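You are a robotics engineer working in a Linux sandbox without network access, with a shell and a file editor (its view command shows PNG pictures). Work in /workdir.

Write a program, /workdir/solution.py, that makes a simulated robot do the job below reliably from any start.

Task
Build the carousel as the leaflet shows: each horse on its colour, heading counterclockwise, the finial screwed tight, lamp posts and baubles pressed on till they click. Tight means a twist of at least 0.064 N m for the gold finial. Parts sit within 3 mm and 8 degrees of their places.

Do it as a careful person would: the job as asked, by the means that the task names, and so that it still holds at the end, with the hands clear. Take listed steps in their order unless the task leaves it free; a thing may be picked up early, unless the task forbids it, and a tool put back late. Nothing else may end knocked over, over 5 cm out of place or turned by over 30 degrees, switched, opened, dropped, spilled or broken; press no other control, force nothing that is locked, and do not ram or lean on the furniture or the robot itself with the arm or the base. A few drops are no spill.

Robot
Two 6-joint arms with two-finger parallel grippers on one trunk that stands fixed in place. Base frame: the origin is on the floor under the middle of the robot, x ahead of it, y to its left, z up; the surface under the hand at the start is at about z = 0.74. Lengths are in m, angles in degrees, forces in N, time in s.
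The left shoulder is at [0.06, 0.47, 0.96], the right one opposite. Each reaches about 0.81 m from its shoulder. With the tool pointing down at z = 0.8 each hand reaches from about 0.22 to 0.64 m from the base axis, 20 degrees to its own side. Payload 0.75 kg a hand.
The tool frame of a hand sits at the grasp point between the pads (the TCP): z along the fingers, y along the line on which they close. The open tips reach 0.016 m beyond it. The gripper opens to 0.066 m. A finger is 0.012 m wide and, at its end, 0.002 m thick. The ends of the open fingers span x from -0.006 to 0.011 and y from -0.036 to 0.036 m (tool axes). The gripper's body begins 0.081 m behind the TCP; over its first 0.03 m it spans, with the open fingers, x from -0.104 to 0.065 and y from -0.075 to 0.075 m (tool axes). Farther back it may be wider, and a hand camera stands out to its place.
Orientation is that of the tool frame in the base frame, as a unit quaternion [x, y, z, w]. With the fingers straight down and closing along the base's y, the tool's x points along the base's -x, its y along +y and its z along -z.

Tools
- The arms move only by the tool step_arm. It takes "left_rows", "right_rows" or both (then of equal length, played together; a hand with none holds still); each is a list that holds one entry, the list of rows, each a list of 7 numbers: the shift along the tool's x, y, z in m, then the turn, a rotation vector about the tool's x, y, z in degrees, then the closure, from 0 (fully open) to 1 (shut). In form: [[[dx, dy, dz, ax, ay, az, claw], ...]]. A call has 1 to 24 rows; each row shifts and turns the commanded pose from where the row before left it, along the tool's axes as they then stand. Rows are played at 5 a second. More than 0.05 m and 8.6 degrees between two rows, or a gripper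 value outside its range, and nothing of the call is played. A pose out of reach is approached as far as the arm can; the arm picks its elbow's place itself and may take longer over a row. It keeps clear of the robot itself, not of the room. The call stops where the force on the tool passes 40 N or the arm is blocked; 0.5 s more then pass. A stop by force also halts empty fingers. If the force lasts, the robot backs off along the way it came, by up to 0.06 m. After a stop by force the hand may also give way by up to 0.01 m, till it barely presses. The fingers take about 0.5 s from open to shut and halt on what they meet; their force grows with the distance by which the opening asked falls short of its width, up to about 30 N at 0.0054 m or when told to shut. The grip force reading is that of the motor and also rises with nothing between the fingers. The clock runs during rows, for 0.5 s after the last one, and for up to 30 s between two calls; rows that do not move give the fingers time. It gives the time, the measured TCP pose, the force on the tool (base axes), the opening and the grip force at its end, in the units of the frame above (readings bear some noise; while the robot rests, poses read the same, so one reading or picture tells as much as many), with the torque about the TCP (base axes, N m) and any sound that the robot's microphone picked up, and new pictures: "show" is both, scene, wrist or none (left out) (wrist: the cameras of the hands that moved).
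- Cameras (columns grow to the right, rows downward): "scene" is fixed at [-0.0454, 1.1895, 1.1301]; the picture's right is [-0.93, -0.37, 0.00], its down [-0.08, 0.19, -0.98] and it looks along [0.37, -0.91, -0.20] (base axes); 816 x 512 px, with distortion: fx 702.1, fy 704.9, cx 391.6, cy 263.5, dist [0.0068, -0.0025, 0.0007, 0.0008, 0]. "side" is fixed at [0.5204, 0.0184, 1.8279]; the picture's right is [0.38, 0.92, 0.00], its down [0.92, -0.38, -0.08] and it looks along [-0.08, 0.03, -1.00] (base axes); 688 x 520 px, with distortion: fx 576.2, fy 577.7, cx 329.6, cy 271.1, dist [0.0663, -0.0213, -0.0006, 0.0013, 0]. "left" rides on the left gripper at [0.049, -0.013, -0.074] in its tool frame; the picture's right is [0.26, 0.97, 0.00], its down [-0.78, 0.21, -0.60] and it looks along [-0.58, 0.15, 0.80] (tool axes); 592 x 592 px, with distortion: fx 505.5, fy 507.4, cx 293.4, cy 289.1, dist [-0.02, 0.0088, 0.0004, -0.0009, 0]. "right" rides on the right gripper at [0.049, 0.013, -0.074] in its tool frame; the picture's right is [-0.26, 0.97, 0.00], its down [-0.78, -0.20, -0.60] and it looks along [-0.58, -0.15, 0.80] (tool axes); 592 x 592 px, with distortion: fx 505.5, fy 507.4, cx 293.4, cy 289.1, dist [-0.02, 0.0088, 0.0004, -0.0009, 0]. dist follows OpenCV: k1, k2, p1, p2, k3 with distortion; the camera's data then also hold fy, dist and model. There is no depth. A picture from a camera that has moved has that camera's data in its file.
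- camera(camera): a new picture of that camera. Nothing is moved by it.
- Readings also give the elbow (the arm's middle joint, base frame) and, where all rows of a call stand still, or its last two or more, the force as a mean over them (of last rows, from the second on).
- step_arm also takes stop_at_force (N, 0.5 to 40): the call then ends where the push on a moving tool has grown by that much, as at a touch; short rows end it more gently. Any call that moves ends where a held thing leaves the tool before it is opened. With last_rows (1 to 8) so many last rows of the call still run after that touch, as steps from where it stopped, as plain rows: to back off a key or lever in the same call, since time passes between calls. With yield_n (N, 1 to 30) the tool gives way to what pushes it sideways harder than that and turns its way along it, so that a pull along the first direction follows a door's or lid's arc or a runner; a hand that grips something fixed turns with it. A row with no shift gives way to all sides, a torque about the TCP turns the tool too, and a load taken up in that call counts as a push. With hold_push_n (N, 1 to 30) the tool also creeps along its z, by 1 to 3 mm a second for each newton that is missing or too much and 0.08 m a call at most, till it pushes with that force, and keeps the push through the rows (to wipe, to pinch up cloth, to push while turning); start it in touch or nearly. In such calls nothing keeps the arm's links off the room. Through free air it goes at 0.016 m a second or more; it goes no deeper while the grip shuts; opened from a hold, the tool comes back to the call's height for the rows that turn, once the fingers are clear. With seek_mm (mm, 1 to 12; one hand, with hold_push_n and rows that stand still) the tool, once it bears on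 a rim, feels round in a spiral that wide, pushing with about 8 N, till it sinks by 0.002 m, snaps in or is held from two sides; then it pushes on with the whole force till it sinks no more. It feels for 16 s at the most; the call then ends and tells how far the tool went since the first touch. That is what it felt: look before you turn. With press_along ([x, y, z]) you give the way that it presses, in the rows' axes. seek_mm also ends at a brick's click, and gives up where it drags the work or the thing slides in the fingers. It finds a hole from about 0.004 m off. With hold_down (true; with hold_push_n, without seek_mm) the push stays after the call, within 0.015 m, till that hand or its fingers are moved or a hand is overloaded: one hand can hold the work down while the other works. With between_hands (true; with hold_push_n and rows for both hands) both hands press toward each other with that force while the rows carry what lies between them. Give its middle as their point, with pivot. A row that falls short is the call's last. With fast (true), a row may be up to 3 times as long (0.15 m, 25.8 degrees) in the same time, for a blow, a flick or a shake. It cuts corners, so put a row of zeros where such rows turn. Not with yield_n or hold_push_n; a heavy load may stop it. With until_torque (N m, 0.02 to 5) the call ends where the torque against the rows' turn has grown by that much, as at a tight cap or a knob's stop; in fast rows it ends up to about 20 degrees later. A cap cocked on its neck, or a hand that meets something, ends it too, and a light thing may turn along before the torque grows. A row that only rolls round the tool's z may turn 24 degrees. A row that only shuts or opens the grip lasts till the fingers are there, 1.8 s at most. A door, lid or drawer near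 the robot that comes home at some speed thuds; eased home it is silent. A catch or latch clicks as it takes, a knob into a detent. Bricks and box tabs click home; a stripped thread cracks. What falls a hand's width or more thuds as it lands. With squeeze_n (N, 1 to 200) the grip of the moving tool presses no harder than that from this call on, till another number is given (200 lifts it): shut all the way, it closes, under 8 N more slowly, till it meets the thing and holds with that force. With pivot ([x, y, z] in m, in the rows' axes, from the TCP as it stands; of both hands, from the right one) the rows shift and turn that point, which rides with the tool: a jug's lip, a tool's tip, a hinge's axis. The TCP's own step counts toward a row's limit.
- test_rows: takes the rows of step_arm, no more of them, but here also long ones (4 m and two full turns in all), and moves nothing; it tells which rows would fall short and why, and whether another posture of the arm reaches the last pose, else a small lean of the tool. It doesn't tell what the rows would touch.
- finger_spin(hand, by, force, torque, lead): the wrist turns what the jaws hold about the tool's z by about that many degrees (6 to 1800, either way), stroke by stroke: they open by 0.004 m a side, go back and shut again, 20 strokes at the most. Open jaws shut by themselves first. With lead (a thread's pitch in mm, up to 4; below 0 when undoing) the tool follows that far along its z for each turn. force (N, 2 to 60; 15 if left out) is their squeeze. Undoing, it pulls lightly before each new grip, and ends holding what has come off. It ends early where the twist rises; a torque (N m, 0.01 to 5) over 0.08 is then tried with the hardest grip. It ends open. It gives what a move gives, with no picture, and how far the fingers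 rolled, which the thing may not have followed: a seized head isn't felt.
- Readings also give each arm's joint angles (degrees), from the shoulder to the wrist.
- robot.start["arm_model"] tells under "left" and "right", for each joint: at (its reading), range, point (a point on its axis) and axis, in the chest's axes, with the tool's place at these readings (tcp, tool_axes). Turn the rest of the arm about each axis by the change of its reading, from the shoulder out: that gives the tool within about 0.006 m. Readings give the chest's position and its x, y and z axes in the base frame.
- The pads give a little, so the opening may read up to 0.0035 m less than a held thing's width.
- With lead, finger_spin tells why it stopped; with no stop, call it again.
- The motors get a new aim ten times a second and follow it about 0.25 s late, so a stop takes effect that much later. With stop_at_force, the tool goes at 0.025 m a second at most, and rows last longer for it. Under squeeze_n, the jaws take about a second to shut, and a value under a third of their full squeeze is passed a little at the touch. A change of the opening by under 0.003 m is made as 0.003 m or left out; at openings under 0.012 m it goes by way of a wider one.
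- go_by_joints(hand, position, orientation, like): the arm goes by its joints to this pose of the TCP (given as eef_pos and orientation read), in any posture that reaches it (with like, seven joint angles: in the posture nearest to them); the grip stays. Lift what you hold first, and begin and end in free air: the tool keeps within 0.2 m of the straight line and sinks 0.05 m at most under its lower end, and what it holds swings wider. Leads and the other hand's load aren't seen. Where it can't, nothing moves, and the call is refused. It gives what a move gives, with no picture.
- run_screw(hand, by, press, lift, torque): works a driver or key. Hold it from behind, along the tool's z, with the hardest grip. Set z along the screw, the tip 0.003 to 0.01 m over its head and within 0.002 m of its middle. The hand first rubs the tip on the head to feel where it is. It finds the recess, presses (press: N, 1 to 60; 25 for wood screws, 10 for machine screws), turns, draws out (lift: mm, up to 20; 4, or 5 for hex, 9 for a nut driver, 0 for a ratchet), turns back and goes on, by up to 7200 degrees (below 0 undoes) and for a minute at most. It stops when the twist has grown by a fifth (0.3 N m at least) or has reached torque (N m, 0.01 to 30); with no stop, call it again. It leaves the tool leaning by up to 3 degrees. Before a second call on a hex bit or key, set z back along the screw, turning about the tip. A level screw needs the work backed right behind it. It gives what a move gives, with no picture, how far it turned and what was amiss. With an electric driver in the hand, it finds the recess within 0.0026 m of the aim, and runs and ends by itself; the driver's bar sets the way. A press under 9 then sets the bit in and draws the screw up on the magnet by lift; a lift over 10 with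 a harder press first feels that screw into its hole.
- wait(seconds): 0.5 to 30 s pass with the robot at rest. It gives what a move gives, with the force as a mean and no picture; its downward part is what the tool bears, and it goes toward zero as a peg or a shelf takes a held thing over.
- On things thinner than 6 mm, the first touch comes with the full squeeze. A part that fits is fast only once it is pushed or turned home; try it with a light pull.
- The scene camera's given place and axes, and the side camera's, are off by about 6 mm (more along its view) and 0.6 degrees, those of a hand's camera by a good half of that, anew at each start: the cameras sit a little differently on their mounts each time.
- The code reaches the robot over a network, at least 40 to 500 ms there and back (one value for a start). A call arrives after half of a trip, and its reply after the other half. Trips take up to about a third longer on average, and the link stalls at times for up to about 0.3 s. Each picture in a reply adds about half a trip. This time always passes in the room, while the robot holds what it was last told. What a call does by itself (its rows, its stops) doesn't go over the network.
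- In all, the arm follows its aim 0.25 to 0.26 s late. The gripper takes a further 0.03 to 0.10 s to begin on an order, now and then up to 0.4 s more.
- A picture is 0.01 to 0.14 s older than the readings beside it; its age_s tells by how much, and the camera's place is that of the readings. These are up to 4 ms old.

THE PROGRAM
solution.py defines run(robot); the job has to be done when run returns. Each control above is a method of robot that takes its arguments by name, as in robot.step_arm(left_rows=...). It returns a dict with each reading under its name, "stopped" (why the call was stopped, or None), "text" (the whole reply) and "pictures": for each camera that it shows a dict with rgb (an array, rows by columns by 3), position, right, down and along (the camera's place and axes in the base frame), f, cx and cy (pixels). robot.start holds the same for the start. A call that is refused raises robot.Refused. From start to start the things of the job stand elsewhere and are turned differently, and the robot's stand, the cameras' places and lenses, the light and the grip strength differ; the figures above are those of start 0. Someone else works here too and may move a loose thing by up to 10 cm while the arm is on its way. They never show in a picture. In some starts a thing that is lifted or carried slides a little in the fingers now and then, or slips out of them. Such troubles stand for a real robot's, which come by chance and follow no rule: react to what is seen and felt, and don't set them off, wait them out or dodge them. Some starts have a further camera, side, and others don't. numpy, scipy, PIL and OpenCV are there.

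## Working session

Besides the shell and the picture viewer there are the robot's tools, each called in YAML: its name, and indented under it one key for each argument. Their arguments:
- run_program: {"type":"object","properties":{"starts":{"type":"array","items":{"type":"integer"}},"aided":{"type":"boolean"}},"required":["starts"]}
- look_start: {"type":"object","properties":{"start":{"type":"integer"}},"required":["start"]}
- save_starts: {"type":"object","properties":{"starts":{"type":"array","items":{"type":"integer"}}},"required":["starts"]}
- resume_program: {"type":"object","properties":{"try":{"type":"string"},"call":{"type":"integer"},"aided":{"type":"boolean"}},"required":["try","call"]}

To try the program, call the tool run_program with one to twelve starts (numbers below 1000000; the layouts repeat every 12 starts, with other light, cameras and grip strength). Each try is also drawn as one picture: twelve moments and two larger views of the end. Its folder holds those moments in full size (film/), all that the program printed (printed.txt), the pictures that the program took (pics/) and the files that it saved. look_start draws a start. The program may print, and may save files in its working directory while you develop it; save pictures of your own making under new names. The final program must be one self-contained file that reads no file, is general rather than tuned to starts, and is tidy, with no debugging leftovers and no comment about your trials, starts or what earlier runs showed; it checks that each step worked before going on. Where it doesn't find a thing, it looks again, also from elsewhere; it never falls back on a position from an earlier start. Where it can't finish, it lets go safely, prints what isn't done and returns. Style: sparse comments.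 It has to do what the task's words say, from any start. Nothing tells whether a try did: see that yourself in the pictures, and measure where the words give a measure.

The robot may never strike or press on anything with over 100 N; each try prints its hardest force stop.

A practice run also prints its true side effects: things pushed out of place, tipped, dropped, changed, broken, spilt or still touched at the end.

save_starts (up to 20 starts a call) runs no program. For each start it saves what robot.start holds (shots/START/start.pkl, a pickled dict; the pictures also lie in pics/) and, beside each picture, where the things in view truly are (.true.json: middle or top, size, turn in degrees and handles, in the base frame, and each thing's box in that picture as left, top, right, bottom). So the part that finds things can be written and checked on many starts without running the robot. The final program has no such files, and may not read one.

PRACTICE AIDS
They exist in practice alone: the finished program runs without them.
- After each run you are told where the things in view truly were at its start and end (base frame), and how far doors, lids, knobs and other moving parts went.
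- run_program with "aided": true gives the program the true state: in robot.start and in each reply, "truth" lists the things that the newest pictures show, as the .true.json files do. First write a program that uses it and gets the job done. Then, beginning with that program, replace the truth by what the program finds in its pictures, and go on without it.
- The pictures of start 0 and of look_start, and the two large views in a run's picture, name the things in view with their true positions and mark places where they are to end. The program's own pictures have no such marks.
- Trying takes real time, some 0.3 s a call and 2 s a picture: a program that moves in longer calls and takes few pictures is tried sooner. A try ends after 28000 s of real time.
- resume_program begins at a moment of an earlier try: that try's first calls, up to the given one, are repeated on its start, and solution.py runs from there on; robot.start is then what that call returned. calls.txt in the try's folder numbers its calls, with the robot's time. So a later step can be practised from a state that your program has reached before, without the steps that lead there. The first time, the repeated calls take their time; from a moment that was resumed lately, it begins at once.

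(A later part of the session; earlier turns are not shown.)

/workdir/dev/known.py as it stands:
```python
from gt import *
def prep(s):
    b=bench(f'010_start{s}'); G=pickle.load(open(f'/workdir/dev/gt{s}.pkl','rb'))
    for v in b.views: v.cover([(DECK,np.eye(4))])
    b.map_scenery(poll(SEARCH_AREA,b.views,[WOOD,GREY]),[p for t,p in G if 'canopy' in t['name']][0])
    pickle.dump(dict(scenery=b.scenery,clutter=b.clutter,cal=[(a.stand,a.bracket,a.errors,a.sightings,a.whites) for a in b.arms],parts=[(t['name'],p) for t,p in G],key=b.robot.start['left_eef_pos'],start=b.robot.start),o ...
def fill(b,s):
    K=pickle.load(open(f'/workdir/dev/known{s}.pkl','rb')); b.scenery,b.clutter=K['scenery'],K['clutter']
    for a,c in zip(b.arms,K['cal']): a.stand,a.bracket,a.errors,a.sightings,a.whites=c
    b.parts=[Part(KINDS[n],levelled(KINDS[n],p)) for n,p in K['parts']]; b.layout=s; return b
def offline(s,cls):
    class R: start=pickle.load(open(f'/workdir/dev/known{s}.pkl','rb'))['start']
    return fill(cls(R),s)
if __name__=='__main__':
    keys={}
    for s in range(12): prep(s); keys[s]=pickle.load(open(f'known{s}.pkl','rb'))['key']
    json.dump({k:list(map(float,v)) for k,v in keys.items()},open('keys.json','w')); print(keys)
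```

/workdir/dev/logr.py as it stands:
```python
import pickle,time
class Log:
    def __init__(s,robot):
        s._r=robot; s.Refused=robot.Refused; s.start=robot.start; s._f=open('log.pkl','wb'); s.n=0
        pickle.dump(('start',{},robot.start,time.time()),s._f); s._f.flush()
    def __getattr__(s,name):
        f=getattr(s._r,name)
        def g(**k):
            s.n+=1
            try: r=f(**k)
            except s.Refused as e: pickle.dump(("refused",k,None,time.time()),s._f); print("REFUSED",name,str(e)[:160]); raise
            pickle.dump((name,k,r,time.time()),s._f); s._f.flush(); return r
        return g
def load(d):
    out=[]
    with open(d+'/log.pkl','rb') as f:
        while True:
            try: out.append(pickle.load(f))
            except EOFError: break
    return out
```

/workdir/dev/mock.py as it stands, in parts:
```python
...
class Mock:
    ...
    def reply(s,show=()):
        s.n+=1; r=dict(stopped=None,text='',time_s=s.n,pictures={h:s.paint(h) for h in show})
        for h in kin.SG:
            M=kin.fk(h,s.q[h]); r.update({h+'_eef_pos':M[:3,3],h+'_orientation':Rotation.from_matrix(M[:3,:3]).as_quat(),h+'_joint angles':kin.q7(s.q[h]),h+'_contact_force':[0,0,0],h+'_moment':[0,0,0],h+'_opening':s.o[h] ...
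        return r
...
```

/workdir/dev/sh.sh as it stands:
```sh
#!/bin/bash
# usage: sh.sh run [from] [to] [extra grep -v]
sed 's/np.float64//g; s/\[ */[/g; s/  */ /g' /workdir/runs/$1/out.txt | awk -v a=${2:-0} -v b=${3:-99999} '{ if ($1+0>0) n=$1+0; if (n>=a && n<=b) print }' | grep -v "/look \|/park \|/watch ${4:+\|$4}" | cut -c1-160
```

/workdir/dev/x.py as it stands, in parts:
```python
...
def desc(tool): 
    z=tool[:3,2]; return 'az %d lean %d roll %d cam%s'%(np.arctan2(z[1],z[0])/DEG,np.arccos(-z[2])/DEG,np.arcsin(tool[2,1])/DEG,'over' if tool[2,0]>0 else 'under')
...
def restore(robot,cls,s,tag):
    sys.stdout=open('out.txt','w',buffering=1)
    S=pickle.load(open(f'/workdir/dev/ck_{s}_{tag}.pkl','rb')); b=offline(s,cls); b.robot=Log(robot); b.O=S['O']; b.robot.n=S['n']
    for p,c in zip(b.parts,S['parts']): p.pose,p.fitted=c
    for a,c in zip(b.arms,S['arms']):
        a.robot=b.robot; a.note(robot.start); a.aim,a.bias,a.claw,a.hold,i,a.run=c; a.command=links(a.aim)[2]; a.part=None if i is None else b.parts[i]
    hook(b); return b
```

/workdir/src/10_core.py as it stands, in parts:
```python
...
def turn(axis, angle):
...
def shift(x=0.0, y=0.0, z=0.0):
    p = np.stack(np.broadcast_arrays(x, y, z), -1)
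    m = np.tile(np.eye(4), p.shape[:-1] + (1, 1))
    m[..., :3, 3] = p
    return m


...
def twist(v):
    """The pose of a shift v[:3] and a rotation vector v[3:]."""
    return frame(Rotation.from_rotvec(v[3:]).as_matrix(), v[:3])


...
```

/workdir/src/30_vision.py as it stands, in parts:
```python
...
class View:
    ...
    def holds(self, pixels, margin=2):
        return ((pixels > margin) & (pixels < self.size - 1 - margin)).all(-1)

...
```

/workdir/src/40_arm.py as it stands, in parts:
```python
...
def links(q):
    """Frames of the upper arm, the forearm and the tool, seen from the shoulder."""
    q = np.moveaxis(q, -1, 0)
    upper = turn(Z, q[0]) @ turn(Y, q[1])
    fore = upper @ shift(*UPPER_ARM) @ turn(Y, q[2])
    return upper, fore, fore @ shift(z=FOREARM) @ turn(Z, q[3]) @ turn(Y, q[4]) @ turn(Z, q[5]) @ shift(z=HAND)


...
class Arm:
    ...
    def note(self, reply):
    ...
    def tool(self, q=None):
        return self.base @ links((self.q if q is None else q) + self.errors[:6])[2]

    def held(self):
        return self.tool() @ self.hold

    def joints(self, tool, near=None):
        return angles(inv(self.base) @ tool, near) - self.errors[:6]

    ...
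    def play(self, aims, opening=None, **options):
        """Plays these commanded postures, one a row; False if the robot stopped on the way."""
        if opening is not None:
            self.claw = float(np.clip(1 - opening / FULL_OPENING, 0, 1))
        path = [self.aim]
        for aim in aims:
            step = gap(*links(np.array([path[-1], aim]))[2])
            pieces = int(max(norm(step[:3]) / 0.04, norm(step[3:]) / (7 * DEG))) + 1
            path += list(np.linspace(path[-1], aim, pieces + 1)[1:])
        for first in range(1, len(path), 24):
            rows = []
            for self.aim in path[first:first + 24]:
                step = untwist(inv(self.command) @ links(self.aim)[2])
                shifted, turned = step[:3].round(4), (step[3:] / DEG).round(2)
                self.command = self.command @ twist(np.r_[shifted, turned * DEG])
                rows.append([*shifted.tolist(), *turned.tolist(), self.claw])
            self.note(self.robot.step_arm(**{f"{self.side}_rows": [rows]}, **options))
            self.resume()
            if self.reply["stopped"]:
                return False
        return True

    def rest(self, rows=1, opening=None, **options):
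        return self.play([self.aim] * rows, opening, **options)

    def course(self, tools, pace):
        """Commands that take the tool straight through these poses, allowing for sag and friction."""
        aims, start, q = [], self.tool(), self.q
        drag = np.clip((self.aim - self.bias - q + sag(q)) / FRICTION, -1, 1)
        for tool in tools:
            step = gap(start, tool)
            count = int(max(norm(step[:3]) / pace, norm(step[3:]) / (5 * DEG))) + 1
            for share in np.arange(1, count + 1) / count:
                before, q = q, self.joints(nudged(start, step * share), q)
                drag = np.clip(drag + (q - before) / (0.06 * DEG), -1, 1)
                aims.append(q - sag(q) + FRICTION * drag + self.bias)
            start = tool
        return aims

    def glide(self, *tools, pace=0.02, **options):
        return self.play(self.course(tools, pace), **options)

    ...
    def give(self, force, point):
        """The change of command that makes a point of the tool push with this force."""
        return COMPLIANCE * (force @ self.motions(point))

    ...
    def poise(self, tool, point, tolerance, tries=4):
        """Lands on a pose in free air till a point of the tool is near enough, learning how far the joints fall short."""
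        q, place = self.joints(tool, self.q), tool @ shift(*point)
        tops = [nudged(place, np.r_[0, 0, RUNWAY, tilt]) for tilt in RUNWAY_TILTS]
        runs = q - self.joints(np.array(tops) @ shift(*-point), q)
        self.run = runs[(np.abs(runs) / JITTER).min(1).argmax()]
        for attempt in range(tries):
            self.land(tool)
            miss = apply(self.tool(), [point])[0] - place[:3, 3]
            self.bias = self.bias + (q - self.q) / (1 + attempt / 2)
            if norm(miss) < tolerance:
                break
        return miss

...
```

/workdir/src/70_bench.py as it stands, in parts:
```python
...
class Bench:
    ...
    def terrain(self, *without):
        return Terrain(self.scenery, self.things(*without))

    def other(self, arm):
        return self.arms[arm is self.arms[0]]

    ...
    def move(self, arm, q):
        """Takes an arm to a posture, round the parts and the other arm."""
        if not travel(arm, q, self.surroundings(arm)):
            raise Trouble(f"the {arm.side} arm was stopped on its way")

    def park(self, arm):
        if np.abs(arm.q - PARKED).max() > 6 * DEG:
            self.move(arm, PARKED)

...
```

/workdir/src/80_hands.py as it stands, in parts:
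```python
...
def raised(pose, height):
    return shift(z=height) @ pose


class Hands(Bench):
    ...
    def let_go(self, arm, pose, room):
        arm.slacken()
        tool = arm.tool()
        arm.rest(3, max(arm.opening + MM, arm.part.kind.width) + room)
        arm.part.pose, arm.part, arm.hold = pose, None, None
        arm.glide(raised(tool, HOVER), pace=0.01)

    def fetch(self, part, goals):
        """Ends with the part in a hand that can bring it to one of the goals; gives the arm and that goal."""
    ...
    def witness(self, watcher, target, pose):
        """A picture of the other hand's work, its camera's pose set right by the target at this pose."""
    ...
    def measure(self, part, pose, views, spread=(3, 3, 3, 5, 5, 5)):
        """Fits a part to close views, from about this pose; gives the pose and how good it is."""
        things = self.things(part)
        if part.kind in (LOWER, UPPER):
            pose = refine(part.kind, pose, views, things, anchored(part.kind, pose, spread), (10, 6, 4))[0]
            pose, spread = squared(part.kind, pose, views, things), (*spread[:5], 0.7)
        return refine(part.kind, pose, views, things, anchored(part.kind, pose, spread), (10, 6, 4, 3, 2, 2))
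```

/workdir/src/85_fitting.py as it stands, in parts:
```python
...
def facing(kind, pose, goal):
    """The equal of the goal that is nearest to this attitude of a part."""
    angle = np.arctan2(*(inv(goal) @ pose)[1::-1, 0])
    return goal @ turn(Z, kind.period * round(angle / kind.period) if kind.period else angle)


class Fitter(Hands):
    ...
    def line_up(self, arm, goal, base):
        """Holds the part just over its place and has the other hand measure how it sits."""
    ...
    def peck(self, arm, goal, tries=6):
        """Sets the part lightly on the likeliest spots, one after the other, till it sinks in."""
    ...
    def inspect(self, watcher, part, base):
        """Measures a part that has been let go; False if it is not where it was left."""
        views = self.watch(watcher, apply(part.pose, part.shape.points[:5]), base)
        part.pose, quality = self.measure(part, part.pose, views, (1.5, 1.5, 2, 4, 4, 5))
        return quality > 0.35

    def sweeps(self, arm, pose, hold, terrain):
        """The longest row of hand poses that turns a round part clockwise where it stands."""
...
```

run_program:
  starts: [4,5]
  aided: true

```text
start 4: the program ran to its end; ended at 284 s after 127 calls; force stops 0; side effects: none; picture: runs/021_start4/film.png
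truly, at the start (base frame, m): pink horse middle [0.403, -0.268, 0.784], turned 68.0 degrees; teal horse middle [0.465, -0.145, 0.789], turned -90.0 degrees; purple horse middle [0.53, -0.145, 0.789], turned -90.0 degrees; white horse middle [0.53, -0.23, 0.789], turned -90.0 degrees; lower column middle [0.329, -0.373, 0.765], turned -146.0 degrees; upper column middle [0.341, -0.063, 0.792], turned 151.0 degrees; striped canopy middle [0.51, 0.18, 0.775], turned -90.0 degrees; lamp post middle [0.656, -0.185, 0.753], turned -60.0 degrees; lamp post middle [0.625, -0.068, 0.759], turned -22.0 degrees; lamp post middle [0.64, -0.222, 0.759], turned -74.0 degrees; lamp post middle [0.615, -0.302, 0.759], turned -3.0 degrees; gold finial middle [0.475, 0.308, 0.764], turned -32.0 degrees; purple bauble middle [0.611, 0.281, 0.76], turned 17.0 degrees; purple bauble middle [0.564, 0.297, 0.76], turned 66.0 degrees; purple bauble middle [0.682, 0.232, 0.748], turned 82.0 degrees; purple bauble middle [0.637, 0.094, 0.76], turned -37.0 degrees
truly, at the end (base frame, m): pink horse middle [0.403, -0.268, 0.784], turned 68.0 degrees; teal horse middle [0.465, -0.145, 0.789], turned -90.0 degrees; purple horse middle [0.53, -0.145, 0.789], turned -90.0 degrees; white horse middle [0.53, -0.23, 0.789], turned -90.0 degrees; lower column middle [0.329, -0.373, 0.765], turned -146.0 degrees; upper column middle [0.341, -0.063, 0.792], turned 151.0 degrees; striped canopy middle [0.51, 0.18, 0.775], turned -90.0 degrees; lamp post middle [0.656, -0.185, 0.753], turned -60.0 degrees; lamp post middle [0.625, -0.068, 0.759], turned -22.0 degrees; lamp post middle [0.64, -0.222, 0.759], turned -74.0 degrees; lamp post middle [0.615, -0.302, 0.759], turned -3.0 degrees; gold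 finial middle [0.475, 0.308, 0.764], turned -32.0 degrees; purple bauble middle [0.611, 0.281, 0.76], turned 17.0 degrees; purple bauble middle [0.564, 0.297, 0.76], turned 66.0 degrees; purple bauble middle [0.682, 0.232, 0.748], turned 82.0 degrees; purple bauble middle [0.637, 0.094, 0.76], turned -37.0 degrees

start 5: the program ran to its end; ended at 279 s after 127 calls; force stops 0; side effects: none; picture: runs/021_start5/film.png
truly, at the start (base frame, m): pink horse middle [0.465, -0.23, 0.789], turned -90.0 degrees; teal horse middle [0.357, 0.0, 0.784], turned 0.0 degrees; purple horse middle [0.402, -0.081, 0.784], turned -87.0 degrees; white horse middle [0.53, -0.23, 0.789], turned -90.0 degrees; lower column middle [0.414, -0.408, 0.765], turned 160.0 degrees; upper column middle [0.342, -0.184, 0.757], turned 81.0 degrees; striped canopy middle [0.422, 0.226, 0.775], turned 16.0 degrees; lamp post middle [0.566, -0.174, 0.759], turned 9.0 degrees; lamp post middle [0.662, -0.084, 0.747], turned 0.0 degrees; lamp post middle [0.667, -0.178, 0.747], turned -28.0 degrees; lamp post middle [0.59, -0.267, 0.759], turned -14.0 degrees; gold finial middle [0.511, 0.344, 0.749], turned -162.0 degrees; purple bauble middle [0.601, 0.297, 0.76], turned 120.0 degrees; purple bauble middle [0.626, 0.233, 0.76], turned -10.0 degrees; purple bauble middle [0.631, 0.013, 0.76], turned -102.0 degrees; purple bauble middle [0.671, 0.133, 0.748], turned 112.0 degrees
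truly, at the end (base frame, m): pink horse middle [0.465, -0.23, 0.789], turned -90.0 degrees; teal horse middle [0.357, 0.0, 0.784], turned 0.0 degrees; purple horse middle [0.402, -0.081, 0.784], turned -87.0 degrees; white horse middle [0.53, -0.23, 0.789], turned -90.0 degrees; lower column middle [0.414, -0.408, 0.765], turned 160.0 degrees; upper column middle [0.342, -0.184, 0.757], turned 81.0 degrees; striped canopy middle [0.422, 0.226, 0.775], turned 16.0 degrees; lamp post middle [0.566, -0.174, 0.759], turned 9.0 degrees; lamp post middle [0.662, -0.084, 0.747], turned 0.0 degrees; lamp post middle [0.667, -0.178, 0.747], turned -28.0 degrees; lamp post middle [0.59, -0.267, 0.759], turned -14.0 degrees; gold finial middle [0.511, 0.344, 0.749], turned -162.0 degrees; purple bauble middle [0.601, 0.297, 0.76], turned 120.0 degrees; purple bauble middle [0.626, 0.233, 0.76], turned -10.0 degrees; purple bauble middle [0.631, 0.013, 0.76], turned -102.0 degrees; purple bauble middle [0.671, 0.133, 0.748], turned 112.0 degrees
```

```bash
cd /workdir; cat runs/021_start[45]/out.txt | sed 's/np.float64//g; s/\[ */[/g; s/  */ /g'  | cut -c1-200
```

```text
left 45 15 0 [-47. 51. 44. 5. 70. -2.]
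 0.7 9 sd [0.41 0.83 1.32] mean [0.1 -1.3 0.7] run [0.4 0.5 0.7 -0.9 -1. 0.8]
 2 9 sd [0.28 0.32 0.36] mean [-0.4 1.1 0.3] run [-0.8 2.2 -2.7 2.3 1.9 -3.1]
 2 15 sd [0.36 0.46 0.45] mean [1.2 -0.6 1.4] run [-0.8 -2.2 7.3 2.1 -6.6 -2.9]
left 0 25 0 [-53. 50. 48. 25. 68. -58.]
 0.7 9 sd [0.25 0.47 0.83] mean [1.4 -0.1 0.8] run [-0.4 0.7 0.7 1.4 -0.9 -1.4]
 2 9 sd [0.49 0.39 0.37] mean [-0.1 1. 0.2] run [-1.1 2.4 -2.4 2.8 2. -3. ]
 2 15 sd [0.39 0.37 0.33] mean [0.8 -0.3 1.5] run [-0.5 -1.6 6.7 2.2 -6. -1.9]
left 20 55 0 [-55. 36. 87. 80. 28. -96.]
 0.7 9 sd [0.56 0.61 0.32] mean [-0.4 -1.4 -0.2] run [0.3 0.6 1. 3.4 -1.3 -3.9]
 2 9 sd [0.47 0.54 0.27] mean [0.2 1.3 -1.4] run [-0.8 1.8 -2.7 -6.2 3.1 5.6]
 2 15 sd [0.41 0.35 0.31] mean [0.1 1.4 -1.9] run [-0.8 2.4 -2.5 -4.5 3. 3.7]
left 90 45 0 [-36. 43. 68. -44. 50. 79.]
 0.7 9 sd [0.46 0.37 0.74] mean [0.2 -0.7 0.3] run [0.3 0.8 0.8 -1.9 -0.8 3. ]
 2 9 sd [0.58 0.42 0.23] mean [-1.3 -0.1 -0.1] run [1.1 2.6 -2.5 -2.3 3.2 2.4]
 2 15 sd [0.53 0.38 0.5 ] mean [-1. 0.1 -1.1] run [1.1 3.1 -2.1 -2.8 2.6 3.2]
left 45 35 0 [-47. 37. 75. 5. 33. -3.]
 0.7 9 sd [0.48 0.33 0.56] mean [1.1 0. 0.2] run [-0.3 0.6 1. 1.4 -1.8 -1. ]
 2 9 sd [0.38 0.33 0.26] mean [-0.3 1. -1.5] run [-0.9 1.7 -2.3 4.3 2.7 -5.6]
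 2 15 sd [0.52 0.44 0.28] mean [-1.4 -0.1 -1.5] run [0.6 2.4 -2.8 -3.3 3.1 5. ]
right 45 15 0 [46. 50. 44. -2. 71. -1.]
 0.7 9 sd [0.7 0.37 1.28] mean [-0.3 0.1 -0.5] run [-0.4 0.5 0.6 1.1 -1. -1.2]
 2 9 sd [0.34 0.3 0.26] mean [-0.6 0.3 0.4] run [0.8 2.1 -2.6 -2.3 1.9 3.2]
 2 15 sd [0.3 0.4 0.36] mean [0. 0.8 1.2] run [0.8 -2.1 7.2 -2.1 -6.5 2.9]
right 0 25 0 [52. 49. 48. -22. 68. 56.]
 0.7 9 sd [0.42 0.29 0.69] mean [1.1 0.5 1.3] run [0.2 0.6 0.7 -0.8 -1. 1.1]
 2 9 sd [0.34 0.45 0.09] mean [-0.4 -0.2 0.5] run [1.1 2.3 -2.3 -2.8 2. 3.1]
 2 15 sd [0.47 0.56 0.23] mean [0.6 0.3 1.3] run [0.5 -1.6 6.5 -2.2 -6. 1.9]
right 20 55 0 [54. 36. 87. -77. 28. 94.]
 0.7 9 sd [0.39 0.47 0.12] mean [-0.1 0.2 -0.5] run [-0.3 0.6 1. -3.2 -1.4 3.2]
 2 9 sd [0.5 0.29 0.22] mean [-0.3 -0.6 -1.4] run [0.9 1.8 -2.7 6.4 3.1 -5.8]
 2 15 sd [0.26 0.58 0.32] mean [-0.6 -0.8 -1.8] run [0.9 2.4 -2.5 4.7 3. -3.8]
right 90 45 0 [35. 43. 68. 47. 51. -82.]
 0.7 9 sd [0.56 0.36 0.61] mean [0.5 0.4 0.6] run [-0.3 0.8 0.8 1.9 -0.8 -3. ]
 2 9 sd [0.39 0.19 0.43] mean [-0.6 -0.6 -0.2] run [-1.1 2.6 -2.5 2.2 3.2 -2.3]
 2 15 sd [0.4 0.37 0.37] mean [-0.5 -0.8 -0.4] run [-1.1 3.1 -2.1 2.8 2.7 -3.1]
right 45 35 0 [46. 37. 75. -2. 33. -0.]
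 0.7 9 sd [0.55 0.42 0.71] mean [-0. 0.8 0.2] run [0.3 0.6 1. -1.4 -1.8 1. ]
 2 9 sd [0.63 0.47 0.29] mean [-0.7 -0.3 -1.1] run [0.9 1.7 -2.3 -4.4 2.7 5.7]
 2 15 sd [0.23 0.51 0.49] mean [-0.6 -0.3 -1. ] run [-0.6 2.5 -2.8 3.2 3.1 -4.9]
```

```bash
cd /workdir
sed -i 's|norm(step\[3:\]) / (7 \* DEG))) + 1|norm(step[3:]) / (8.3 * DEG))) + 1|; s|norm(step\[3:\]) / (5 \* DEG))) + 1|norm(step[3:]) / (7.7 * DEG))) + 1|; s|(q - self.q) / (1 + attempt / 2)|(q - self.q) / (1.2 + attempt)|' src/40_arm.py
cat > solution.py <<'EOF'
import sys; sys.path.insert(0,'/workdir/dev')
from x import *
def tr(b,w,base,tag):
    v=b.witness(w,*base); T={t['name']:t for t in w.reply['truth']}; f=T['gold finial']
    print('TT',tag,'fin',f['yaw'],f['foot_top_z'][0],'can',T['striped canopy']['yaw'],'col',T.get('upper column',{}).get('yaw'),w.sounds)
    return v
def run(robot):
    b=restore(robot,Fitter,0,'finial'); P=lambda k:[p for p in b.parts if p.kind is k]
    ca,fi=P(CANOPY)[0],P(FINIAL)[0]; base=(ca.shape,ca.pose); arm=b.arms[0]; w=b.arms[1]
    pose=shift(*arm.held()[:2,3],.132)
    b.let_go(arm,pose,FINGER_ROOM); v=tr(b,w,base,'free')
    T=b.terrain(fi); b.park(w)
    S=[b.sweeps(arm,pose,h,T) for h in holds(FINIAL)]
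    k=int(np.argmax([len(s) for s in S])); hold=holds(FINIAL)[k]
    tools=S[k]; op=FINIAL.width+FINGER_ROOM
    arm.rest(2,op+6*MM); b.move(arm,arm.joints(raised(tools[0],HOVER))); arm.glide(raised(tools[0],15*MM),raised(tools[0],2*MM),opening=op)
    v=tr(b,arm,base,'at')
    plan=[(10,.05)]*5+[(10,.08)]*5+[(4,.08)]*8+[(6,.08),(8,.08),(10,.08),(14,.08),(14,0),(20,0),(30,0),(30,0)]
    for i,(sq,tq) in enumerate(plan):
        p,q=b.measure(fi,pose,[v],(1,1,3,2,2,2)); pose=shift(*pose[:2,3],p[2,3]); tools=raised(tools,pose[2,3]+2*MM-(tools[0]@hold)[2,3])
        arm.rest(4,0,squeeze_n=sq); p0=(arm.tool()@hold)[:3,3]/MM; o=arm.opening
        arm.glide(*raised(tools[1:],-1*MM),**({'until_torque':tq} if tq else {}))
        j=int(np.argmin([norm(gap(t,arm.tool())[3:]) for t in tools]))
        print('PP',sq,tq,'z%.1f'%(p[2,3]/MM),'op%.1f g%.0f'%(o/MM,arm.reply['left_grip_force']),np.round(p0,1),np.round((arm.tool()@hold)[:3,3]/MM,1),'Mz',arm.wrench[5],j,arm.reply['stopped'])
        arm.rest(2,op)
        arm.glide(*tools[j::-1])
        v=tr(b,arm,base,i)
EOF
```

```text
(no output)
```

resume_program:
  try: "016_start0"
  call: 129
  aided: true

```text
start 0: the program ran to its end; ended at 660 s after 140 calls; force stops 0; side effects: none; picture: runs/022_start0/film.png
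truly, at the start (base frame, m): pink horse middle [0.371, -0.019, 0.784], turned 127.0 degrees; teal horse middle [0.383, 0.048, 0.784], turned -172.0 degrees; purple horse middle [0.53, -0.045, 0.789], turned -90.0 degrees; white horse middle [0.31, -0.138, 0.784], turned 173.0 degrees; lower column middle [0.474, -0.33, 0.765], turned -93.0 degrees; upper column middle [0.53, -0.195, 0.797], turned -90.0 degrees; striped canopy middle [0.39, 0.314, 0.772], turned -11.0 degrees; lamp post middle [0.653, -0.068, 0.753], turned -6.0 degrees; lamp post middle [0.578, -0.094, 0.759], turned -20.0 degrees; lamp post middle [0.605, 0.199, 0.759], turned -74.0 degrees; lamp post middle [0.578, -0.155, 0.759], turned 57.0 degrees; gold finial middle [0.404, 0.19, 0.752], turned 78.0 degrees; purple bauble middle [0.572, 0.396, 0.76], turned 142.0 degrees; purple bauble middle [0.627, 0.343, 0.763], turned -90.0 degrees; purple bauble middle [0.629, 0.073, 0.76], turned -143.0 degrees; purple bauble middle [0.666, 0.113, 0.748], turned -91.0 degrees
truly, at the end (base frame, m): pink horse middle [0.371, -0.019, 0.784], turned 127.0 degrees; teal horse middle [0.383, 0.048, 0.784], turned -172.0 degrees; purple horse middle [0.53, -0.045, 0.789], turned -90.0 degrees; white horse middle [0.31, -0.138, 0.784], turned 173.0 degrees; lower column middle [0.525, 0.1, 0.805], turned -3.0 degrees; upper column middle [0.525, 0.1, 0.872], turned -2.0 degrees; striped canopy middle [0.525, 0.101, 0.893], turned 87.0 degrees; lamp post middle [0.654, -0.068, 0.753], turned -6.0 degrees; lamp post middle [0.578, -0.094, 0.759], turned -20.0 degrees; lamp post middle [0.605, 0.199, 0.759], turned -74.0 degrees; lamp post middle [0.578, -0.155, 0.759], turned 57.0 degrees; gold finial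 middle [0.525, 0.1, 0.933], turned -33.0 degrees; purple bauble middle [0.572, 0.396, 0.76], turned 142.0 degrees; purple bauble middle [0.627, 0.343, 0.763], turned -90.0 degrees; purple bauble middle [0.629, 0.073, 0.76], turned -143.0 degrees; purple bauble middle [0.666, 0.113, 0.748], turned -91.0 degrees
```

```bash
cd /workdir; grep "^TT\|^PP\|REFUS" runs/022_start0/out.txt | sed 's/np.float64//g; s/\[ */[/g; s/  */ /g'  | cut -c1-200
```

```text
TT free fin 69.0 0.922 can 90.0 col 0.0 []
TT at fin 69.0 0.922 can 90.0 col 0.0 []
PP 10 0.05 z132.2 op23.4 g9 [-0.6 0.5 133.7] [0. -0.1 133.2] Mz 0.08 20 None
TT 0 fin -80.0 0.922 can 84.0 col -6.0 []
PP 10 0.05 z130.9 op23.4 g8 [-0.4 0.2 134.5] [-0.9 -0. 133.9] Mz 0.11 20 None
TT 1 fin 130.0 0.921 can 84.0 col -6.0 []
PP 10 0.05 z130.8 op22.8 g8 [-0.3 -0.6 134.6] [0.3 0.4 134.3] Mz 0.12 20 None
TT 2 fin -20.0 0.921 can 84.0 col -6.0 []
PP 10 0.05 z130.1 op23.1 g8 [0.2 0.4 133.9] [-0.5 0. 133.3] Mz 0.04 20 None
TT 3 fin -168.0 0.92 can 84.0 col -6.0 []
PP 10 0.05 z130.5 op23.4 g8 [1.4 -0.4 133. ] [-0.5 -0.3 132.9] Mz 0.14 20 None
TT 4 fin 42.0 0.92 can 84.0 col -6.0 []
PP 10 0.08 z129.7 op22.8 g9 [0. -0.9 133. ] [0.2 0.6 132.3] Mz 0.06 20 None
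TT 5 fin -107.0 0.919 can 84.0 col -6.0 []
PP 10 0.08 z129.6 op23.1 g9 [-0. 1.1 131.4] [-0.6 0. 130.9] Mz 0.08 20 None
TT 6 fin 104.0 0.919 can 84.0 col -6.0 []
PP 10 0.08 z128.6 op23.4 g8 [0.8 -0.6 132.5] [-0.3 -0.7 131.8] Mz 0.07 20 None
TT 7 fin -46.0 0.919 can 84.0 col -6.0 []
PP 10 0.08 z127.9 op22.8 g9 [0.3 -0.8 130.4] [-0.8 0.2 129.8] Mz 0.07 20 None
TT 8 fin 164.0 0.918 can 84.0 col -6.0 []
PP 10 0.08 z128.0 op23.1 g8 [1.2 -0.2 130. ] [-0.5 -0.3 129.8] Mz 0.09 20 None
TT 9 fin 15.0 0.918 can 84.0 col -6.0 []
PP 4 0.08 z128.0 op23.7 g6 [1.7 -1.2 129.2] [-0.6 -0.1 128.8] Mz 0.05 20 None
TT 10 fin -134.0 0.917 can 84.0 col -6.0 []
PP 4 0.08 z127.6 op23.1 g5 [0.2 0.1 129.1] [-1.1 -0. 128.9] Mz 0.08 20 None
TT 11 fin 76.0 0.917 can 84.0 col -6.0 []
PP 4 0.08 z126.6 op23.1 g3 [-0.5 -0.8 129.6] [-0.7 -0.1 128.5] Mz 0.09 20 None
TT 12 fin -73.0 0.917 can 84.0 col -6.0 []
PP 4 0.08 z126.7 op23.7 g4 [0.6 0.3 128.6] [-0.4 -0.5 128.2] Mz 0.12 20 None
TT 13 fin 139.0 0.916 can 84.0 col -6.0 []
PP 4 0.08 z126.4 op23.4 g5 [-0. 0.3 129.4] [-0.1 0.2 128.8] Mz 0.1 20 None
TT 14 fin -11.0 0.916 can 84.0 col -6.0 []
PP 4 0.08 z125.7 op23.4 g3 [0.8 -0.5 128. ] [-0.5 0.2 126.5] Mz 0.1 20 None
TT 15 fin -18.0 0.916 can 84.0 col -6.0 []
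PP 4 0.08 z125.9 op23.4 g4 [1.9 0. 127.9] [-0.7 0.6 126.4] Mz 0.11 20 None
TT 16 fin -19.0 0.916 can 84.0 col -6.0 []
PP 4 0.08 z125.7 op23.4 g3 [0.5 0.1 128. ] [-1.1 -0. 126.7] Mz 0.14 20 None
TT 17 fin -19.0 0.916 can 84.0 col -6.0 []
PP 6 0.08 z125.9 op23.1 g4 [-0.5 1.1 128.8] [-0.7 0.5 127.7] Mz 0.16 20 None
TT 18 fin -25.0 0.916 can 84.0 col -6.0 []
PP 8 0.08 z125.6 op23.4 g6 [0.1 0.3 127.7] [0.1 1.5 127. ] Mz 0.17 20 None
TT 19 fin -25.0 0.916 can 84.0 col -5.0 []
PP 10 0.08 z125.6 op23.4 g11 [-0. -0.1 128.1] [1.6 0.1 127.2] Mz -0.11 18 stopped in row 20 (left hand): the torque grew by the amount asked; the commanded pose is now the measured one
TT 20 fin -26.0 0.916 can 84.0 col -6.0 []
PP 14 0.08 z125.8 op15.0 g14 [-0.1 -1.7 141.6] [-0.2 -0.7 141.9] Mz 0.17 20 None
TT 21 fin -25.0 0.916 can 85.0 col -4.0 []
PP 14 0 z124.9 op15.0 g14 [0.6 -1.7 142.5] [-1.2 -2.4 142. ] Mz 0.21 20 None
TT 22 fin -26.0 0.916 can 85.0 col -4.0 []
PP 20 0 z125.9 op14.7 g18 [0.7 -2.6 142.2] [-0.3 -0.8 142.5] Mz 0.15 20 None
TT 23 fin -26.0 0.916 can 86.0 col -4.0 []
PP 30 0 z125.8 op14.4 g30 [-0.5 -1. 143.2] [-0.4 -2.8 143.2] Mz 0.21 20 None
TT 24 fin -33.0 0.916 can 87.0 col -3.0 []
PP 30 0 z125.7 op14.4 g30 [0.7 -2.2 143.4] [-1. -0.7 143.2] Mz 0.24 20 None
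TT 25 fin -33.0 0.916 can 87.0 col -2.0 []
```

```bash
cd /workdir; grep -B3 -A8 "^PP 10 0.08 z125.6" runs/022_start0/out.txt | sed 's/np.float64//g; s/\[ */[/g; s/  */ /g'  | cut -c1-150; cd dev; python3 - <<'EOF'
from x import *
L=load('/workdir/runs/022_start0')
for i,(n,k,r,_) in enumerate(L):
    if r and r.get('stopped'):
        print(r['text'][:330]); 
        for j in (-1,0,1,2): print(L[i+j][2]['left_eef_pos'],L[i+j][2]['left_joint angles'],np.round(L[i+j][1]['left_rows'][0][0],4))
EOF
```

```text
 refine run/measure finial q0.68 [0.6 1. 125.6] tilt [-0.2 -0.2] change [1. 0.7 -0. ] [0.2 -0.2 0. ] [(0.22)]
241 t573 <module>/run l op23.4 g8 F[-3. 4. 0.] tool [-2.6 -2. 147.9]
242 t582 <module>/run l op23.4 g11 F[11. -4. 3.] tool [1.9 3.5 146.9] STOP stopped in row 20 (left hand): the torque grew by the amount asked; the com
PP 10 0.08 z125.6 op23.4 g11 [-0. -0.1 128.1] [1.6 0.1 127.2] Mz -0.11 18 stopped in row 20 (left hand): the torque grew by the amount asked; the comm
243 t583 <module>/run l op35.4 g0 F[8. -4. 0.] tool [1.3 4.6 144.7]
244 t588 <module>/run l op35.4 g0 F[-10. 13. -2.] tool [-2.9 -1.8 161.5]
245 t588 witness/look l op35.4 g0 F[-6. 9. -0.] tool [-2.8 -2. 161.7]
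TT 20 fin -26.0 0.916 can 84.0 col -6.0 []
 refine run/measure finial q0.74 [-0.9 0.1 125.8] tilt [-0.3 0. ] change [-0.5 -0.1 0.2] [-0. -0.3 0. ] [(0.22)]
246 t591 <module>/run l op15.0 g15 F[1. 0. 1.] tool [-3.1 -3.3 161.2]
247 t596 <module>/run l op14.7 g14 F[-15. 6. 0.] tool [0.6 2.5 161.6]
PP 14 0.08 z125.8 op15.0 g14 [-0.1 -1.7 141.6] [-0.2 -0.7 141.9] Mz 0.17 20 None
time_s: 581.9
left_eef_pos: [0.525, 0.1006, 0.9357]
left_orientation: [0.705, 0.624, -0.24, 0.239]
left_contact_force: [10.6, -4.5, 2.7]
left_moment: [0.08, 0.1, -0.11]
left_opening: 0.0234
left_grip_force: 10.6
left_joint angles: [27.1, 39.9, 0.0, 62.1, 39.8, 65.9, -82.8]
left_elbow: [0.272, 0.361, 1.1521]
right_eef_pos: [0.335
[0.5205, 0.0916, 0.9422] [52.1, 52.7, 0.0, 37.6, -41.0, 87.9, 89.3] [ 0.  0.  0.  0.  0. -0.  1.]
[0.525, 0.1006, 0.9357] [27.1, 39.9, 0.0, 62.1, 39.8, 65.9, -82.8] [-0.01  0.   -0.01  3.35 -0.33  2.76  1.  ]
[0.5244, 0.1017, 0.9335] [27.1, 39.9, 0.0, 62.4, 39.5, 65.8, -82.8] [-0.    0.    0.   -0.    0.    0.    0.47]
[0.5201, 0.0918, 0.9559] [52.3, 50.8, 0.0, 38.9, -41.6, 87.2, 89.3] [-0.01  0.   -0.01  0.48 -0.22  2.66  0.47]
```

```bash
cd /workdir/dev; cat > t28.py <<'EOF'
from x import *
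for d in sorted(glob.glob('/workdir/runs/01[1-5]_start*'))+['/workdir/runs/022_start0']:
    try: L=load(d)
    except Exception as e: continue
    b=offline(int(d.split('start')[1]),Hands); c=0
    for i,(n,k,r,_) in enumerate(L):
        if r and r.get('stopped') and n=='step_arm' and c<2:
            side='left' if 'left_rows' in k else 'right'; a=b.arms[side=='right']; a.note(r); aim=links(a.q)[2]; out=[]; c+=1
            for n2,k2,r2,_ in L[i+1:i+7]:
                if n2=='go_by_joints' and k2['hand']==side: break
                if side+'_rows' in k2 and r2:
                    for row in k2[side+'_rows'][0]: aim=aim@twist(np.r_[np.round(row[:3],4),np.array(row[3:6])*DEG])
                    a.note(r2); out.append('%.0f(%.0f)'%((links(a.q)[2]-aim)[2,3]/MM,a.wrench[2]))
                    if r2['stopped']: break
            print(d[-12:],i,[x for x in k if 'rows' not in x],r['stopped'][10:70],'meas-cmd z:',*out,'sag %.0f'%((links(a.q)[2]-links(a.q-sag(a.q))[2])[2,3]/MM))
EOF
python3 t28.py
```

```text
s/011_start0 39 []  row 2 (right hand): the force on the tool passed its limit  meas-cmd z: -2(0) -3(2) -36(-16) sag -24
s/013_start0 28 []  row 1 (right hand): the held thing left the tool; the comma meas-cmd z: -18(-5) -16(-5) -11(-6) sag -24
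s/013_start0 29 ['show']  row 1 (right hand): the held thing left the tool; the comma meas-cmd z: 0(0) -0(0) sag -20
s/013_start4 61 ['show']  row 1 (right hand): the held thing left the tool; the comma meas-cmd z: 0(1) sag -12
s/014_start4 71 ['hold_push_n', 'seek_mm', 'press_along']  row 2 (right hand): it sank and bears again, or is held fro meas-cmd z: -20(-8) -13(-4) -12(-5) sag -20
s/014_start5 20 ['hold_push_n', 'seek_mm', 'press_along']  row 2 (right hand): it sank and bears again, or is held fro meas-cmd z: -19(-5) -12(-3) -16(-5) sag -21
s/014_start5 93 ['hold_push_n', 'seek_mm', 'press_along']  row 2 (right hand): it sank and bears again, or is held fro meas-cmd z: -21(-5) -14(-3) -18(-5) sag -23
s/022_start0 112 ['until_torque']  row 20 (left hand): the torque grew by the amount asked; th meas-cmd z: -2(0) 2(-2) 2(-0) 2(1) 3(0) 3(-2) sag -19
```

```bash
cd /workdir
cat > solution.py <<'EOF'
import sys; sys.path.insert(0,'/workdir/dev')
from x import *
def tr(b,w,base,tag):
    v=b.witness(w,*base)
    print('TT',tag,[(t['name'][:6],np.round((np.array(t['centre'])-b.O)/MM).tolist(),t['tilt']) for t in w.reply['truth'] if norm(np.array(t['centre'])[:2]-b.O[:2])<.075],b.other(w).sounds)
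    return v
def run(robot):
    b=restore(robot,Fitter,0,'finial'); P=lambda k:[p for p in b.parts if p.kind is k]
    ca,fi=P(CANOPY)[0],P(FINIAL)[0]; arm=b.arms[0]; arm.part=None; fi.pose=shift(z=.126); ca.pose=shift(z=.08)@turn(Z,87*DEG)
    arm.aim=arm.q-sag(arm.q); arm.command=links(arm.aim)[2]
    arm.rest(1,.05,squeeze_n=200); arm.glide(raised(arm.tool(),HOVER)); print(b.inspect(arm,ca,(DECK,np.eye(4))) if 0 else '')
    base=(ca.shape,ca.pose)
    goals=list(ca.pose@turn(Z,np.arange(4)*90*DEG)@shift(.054,0,.0217))
    for part,k in zip([p for p in P(BAUBLE) if p.pose[1,3]>.2],(3,1)):
        arm,goal=b.fetch(part,goals[k][None]); w=b.other(arm); print('FETCHED',desc(goal@inv(arm.hold)),goal[:3,3])
        b.move(arm,arm.joints(raised(goal,BAUBLE.mouth+HOVER)@inv(arm.hold)))
        for _ in range(3):
            b.line_up(arm,goal,base); goal=facing(BAUBLE,arm.held(),goal)
            ok=b.peck(arm,goal); v=tr(b,w,base,'peck')
            if ok: break
        foot=arm.hold[:3,3]; arm.glide(goal@inv(arm.hold),pace=4*MM); aim=arm.aim; tr(b,w,base,'down'); heard=len(arm.sounds)
        for force in range(4,30,3):
            arm.play([aim+arm.give(force*DOWN,foot)]*2); tr(b,w,base,force)
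            if len(arm.sounds)>heard or (arm.held()-goal)[2,3]<-12*MM: break
        arm.glide(goal@inv(arm.hold)); tr(b,w,base,'back')
        b.let_go(arm,goal,RELEASE_ROOM); tr(b,w,base,'free')
EOF
tail -2 runs/022_start0/calls.txt
```

```text
268 659.1 s step_arm
269 659.9 s step_arm
```

resume_program:
  try: "022_start0"
  call: 269
  aided: true

```text
start 0: the program crashed; ended at 743 s after 56 calls; force stops 0; side effects: none; picture: runs/023_start0/film.png
truly, at the start (base frame, m): pink horse middle [0.371, -0.019, 0.784], turned 127.0 degrees; teal horse middle [0.383, 0.048, 0.784], turned -172.0 degrees; purple horse middle [0.53, -0.045, 0.789], turned -90.0 degrees; white horse middle [0.31, -0.138, 0.784], turned 173.0 degrees; lower column middle [0.474, -0.33, 0.765], turned -93.0 degrees; upper column middle [0.53, -0.195, 0.797], turned -90.0 degrees; striped canopy middle [0.39, 0.314, 0.772], turned -11.0 degrees; lamp post middle [0.653, -0.068, 0.753], turned -6.0 degrees; lamp post middle [0.578, -0.094, 0.759], turned -20.0 degrees; lamp post middle [0.605, 0.199, 0.759], turned -74.0 degrees; lamp post middle [0.578, -0.155, 0.759], turned 57.0 degrees; gold finial middle [0.404, 0.19, 0.752], turned 78.0 degrees; purple bauble middle [0.572, 0.396, 0.76], turned 142.0 degrees; purple bauble middle [0.627, 0.343, 0.763], turned -90.0 degrees; purple bauble middle [0.629, 0.073, 0.76], turned -143.0 degrees; purple bauble middle [0.666, 0.113, 0.748], turned -91.0 degrees
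truly, at the end (base frame, m): pink horse middle [0.371, -0.019, 0.784], turned 127.0 degrees; teal horse middle [0.383, 0.048, 0.784], turned -172.0 degrees; purple horse middle [0.53, -0.045, 0.789], turned -90.0 degrees; white horse middle [0.31, -0.138, 0.784], turned 173.0 degrees; lower column middle [0.524, 0.1, 0.805], turned -3.0 degrees; upper column middle [0.525, 0.1, 0.872], turned -5.0 degrees; striped canopy middle [0.525, 0.101, 0.893], turned 84.0 degrees; lamp post middle [0.654, -0.068, 0.753], turned -6.0 degrees; lamp post middle [0.578, -0.094, 0.759], turned -20.0 degrees; lamp post middle [0.604, 0.199, 0.759], turned -74.0 degrees; lamp post middle [0.578, -0.155, 0.759], turned 57.0 degrees; gold finial middle [0.525, 0.1, 0.933], turned -36.0 degrees; purple bauble middle [0.579, 0.095, 0.903], turned 46.0 degrees; purple bauble middle [0.627, 0.343, 0.763], turned -90.0 degrees; purple bauble middle [0.629, 0.073, 0.76], turned -143.0 degrees; purple bauble middle [0.666, 0.113, 0.748], turned -91.0 degrees
Traceback (most recent call last):
  File "solution.py", line 15, in run
    arm,goal=b.fetch(part,goals[k][None]); w=b.other(arm); print('FETCHED',desc(goal@inv(arm.hold)),goal[:3,3])
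             ~~~~~~~^^^^^^^^^^^^^^^^^^^^^
  File "/workdir/src/80_hands.py", line 86, in fetch
    self.grasp(arm, part, tool, opening)
    ~~~~~~~~~~^^^^^^^^^^^^^^^^^^^^^^^^^^
  File "/workdir/src/80_hands.py", line 46, in grasp
    arm.poise(raised(tool, 5 * MM), PAD_END, 2 * MM, 2)
    ~~~~~~~~~^^^^^^^^^^^^^^^^^^^^^^^^^^^^^^^^^^^^^^^^^^
  File "/workdir/src/40_arm.py", line 230, in poise
    self.land(tool)
    ~~~~~~~~~^^^^^^
  File "/workdir/src/40_arm.py", line 221, in land
    return self.play([here, here - self.run / 2, top, top, end - 1.5 * self.run, end - self.run, end, end], **options)
           ~~~~~~~~~^^^^^^^^^^^^^^^^^^^^^^^^^^^^^^^^^^^^^^^^^^^^^^^^^^^^^^^^^^^^^^^^^^^^^^^^^^^^^^^^^^^^^^^^^^^^^^^^^^
  File "/workdir/src/40_arm.py", line 177, in play
    self.note(self.robot.step_arm(**{f"{self.side}_rows": [rows]}, **options))
              ~~~~~~~~~~~~~~~~~~~^^^^^^^^^^^^^^^^^^^^^^^^^^^^^^^^^^^^^^^^^^^^
  File "/workdir/dev/logr.py", line 10, in g
    try: r=f(**k)
           ~^^^^^
Refused: row 1 steps farther than a row can; nothing moved
```

```bash
cd /workdir; dev/sh.sh 023_start0 0 9999 "/grasp \|/move\|poise" | sed "s/np.float64//g; s/'//g" | cut -c1-190
```

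```text
131 t661 <module>/run l op50.4 g0 F[-11. 15. -2.] tool [-3.6 -3.2 163.1]
132 t662 <module>/run l op50.4 g0 F[-10. 14. -3.] tool [-4. -3.9 191.3]

 refine grasp/sighted bauble q0.89 [38.1 302.2 -31.4] tilt [44.8 -34.8] change [-0.1 -0.1 0.6] [-0.7 -1. -0.6] [0]
 refine grasp/sighted bauble q0.89 [38.1 302.2 -31.3] tilt [44.8 -34.8] change [0.6 -0.1 0.4] [-0.4 -1.1 -2.9] [0]
139 t675 grasp/land l op27.0 g0 F[-12. 2. 2.] tool [51.9 290.5 -18.4]
 refine grasp/feel_hold bauble q0.71 [38.9 302.1 16.2] tilt [42.5 -35.8] change [0.1 0.8 -2.4] [-3.4 -4.9 -2.2] [0]
FETCHED az -93 lean 69 roll -2 camunder [0.05 -0. 0.1 ]
143 t682 <module>/run l op14.4 g30 F[-13. 5. -1.] part [55.5 36.1 212.2] tilt [-2.2 0.2]
144 t683 <module>/run l op14.4 g30 F[-3. 1. 1.] part [52.7 -5.5 143.3] tilt [-0.4 -0.1]
145 t684 run/line_up l op14.4 g30 F[2. -2. 2.] part [54.8 -2.2 117.4] tilt [-0.2 -0.2]
 refine line_up/measure bauble q0.80 [53.8 -1.3 117.2] tilt [2.6 -5.5] change [-1. 0.9 -0.1] [5.4 2.9 0. ] [(0.82), (0.84)]
153 t700 peck/land l op14.4 g30 F[-11. 3. 2.] part [53.9 -3. 104.8] tilt [-0. -0.2]
154 t701 run/peck l op14.4 g30 F[-6. 1. 2.] part [54.3 -3.1 104.9] tilt [-0.3 0. ]
155 t703 peck/land l op14.4 g30 F[-11. 4. 3.] part [53.2 -2.9 105. ] tilt [0.1 0. ]
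156 t704 run/peck l op14.4 g30 F[-7. 3. 1.] part [54.2 -2.8 104.7] tilt [-0. 0.1]
157 t706 peck/land l op14.4 g30 F[-14. 4. 2.] part [55.2 -3.2 104.4] tilt [0.2 -0.3]
158 t708 run/peck l op14.4 g29 F[-4. 1. 3.] part [55.6 -3.4 104.1] tilt [-0.3 0. ]
TT peck [(lower , [0.0, 0.0, 15.0], 0), (upper , [1.0, 0.0, 82.0], 1), (stripe, [2.0, 0.0, 103.0], 1), (gold f, [2.0, 0.0, 143.0], 1), (purple, [56.0,
160 t710 <module>/run l op14.4 g30 F[4. -2. 2.] part [54.8 -3.4 102.2] tilt [-0.2 0. ]
TT down [(lower , [0.0, 0.0, 15.0], 0), (upper , [1.0, 0.0, 82.0], 0), (stripe, [1.0, 0.0, 103.0], 0), (gold f, [1.0, 0.0, 143.0], 0), (purple, [55.0,
162 t712 <module>/run l op14.4 g30 F[-3. 0. 5.] part [54.6 -2.4 100.6] tilt [0.1 0. ]
TT 4 [(lower , [0.0, 0.0, 15.0], 0), (upper , [1.0, 0.0, 82.0], 1), (stripe, [2.0, 1.0, 103.0], 1), (gold f, [2.0, 0.0, 143.0], 1), (purple, [55.0, -2
164 t714 <module>/run l op14.4 g30 F[4. -1. 6.] part [56.3 0.1 99.4] tilt [0.3 -0.1]
TT 7 [(lower , [0.0, 0.0, 15.0], 0), (upper , [2.0, 1.0, 82.0], 3), (stripe, [3.0, 1.0, 103.0], 3), (gold f, [5.0, 1.0, 144.0], 3), (purple, [57.0, 0.
166 t716 <module>/run l op14.4 g30 F[4. -2. 10.] part [58.7 3.8 96.7] tilt [0.8 0.3]
TT 10 [(lower , [0.0, 1.0, 15.0], 1), (upper , [4.0, 3.0, 83.0], 6), (stripe, [6.0, 4.0, 104.0], 6), (gold f, [9.0, 5.0, 144.0], 6), (purple, [59.0, 4
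168 t718 <module>/run l op14.4 g30 F[4. -0. 12.] part [61.1 5.8 95.5] tilt [0.9 0.5]
TT 13 [(lower , [-1.0, 1.0, 15.0], 1), (upper , [6.0, 4.0, 83.0], 9), (stripe, [9.0, 6.0, 104.0], 9), (gold f, [14.0, 8.0, 144.0], 9), (purple, [62.0,
170 t720 <module>/run l op14.4 g30 F[1. -0. 13.] part [64.9 10.8 92.2] tilt [1.3 0.4]
TT 16 [(lower , [-1.0, 1.0, 15.0], 2), (upper , [8.0, 7.0, 84.0], 13), (stripe, [13.0, 10.0, 104.0], 13), (gold f, [20.0, 15.0, 144.0], 13), (purple, 
172 t722 <module>/run l op14.7 g30 F[10. 0. 14.] part [70.1 16.6 86.8] tilt [1.6 0.2]
TT 19 [(lower , [-1.0, 0.0, 15.0], 2), (upper , [12.0, 10.0, 85.0], 21), (stripe, [19.0, 15.0, 104.0], 21), (gold f, [30.0, 22.0, 142.0], 21), (purple
174 t725 <module>/run l op14.7 g30 F[0. 0. -4.] part [56. -2.3 102.7] tilt [0.2 0.2]
TT back [(lower , [-3.0, -2.0, 17.0], 8), (upper , [-1.0, -4.0, 88.0], 6), (stripe, [1.0, -3.0, 109.0], 6), (gold f, [5.0, -3.0, 149.0], 6), (purple, 
176 t727 let_go/slacken l op14.7 g30 F[2. -2. -1.] part [56. -2.2 101.9] tilt [0.1 0. ]
177 t728 run/let_go l op20.7 g0 F[2. -2. -0.] part [55.6 -2.5 103.1] tilt [0.2 0.3]
178 t730 run/let_go l op20.7 g0 F[-0. -0. -5.] tool [55.8 9. 157.8]
TT free [(lower , [-1.0, 0.0, 15.0], 0), (upper , [0.0, 0.0, 82.0], 0), (stripe, [0.0, 1.0, 103.0], 0), (gold f, [0.0, 0.0, 143.0], 0), (purple, [54.0
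 refine grasp/sighted bauble q0.88 [101.2 242.7 -37.9] tilt [1.3 0.2] change [-0.6 -0.1 0.5] [-0.2 1.3 -0. ] [0]
 refine grasp/sighted bauble q0.89 [101.3 242.7 -37.8] tilt [1.2 0.2] change [0.2 -0.3 0.2] [-0.2 1.2 -0. ] [0]
REFUSED step_arm row 1 steps farther than a row can; nothing moved
```

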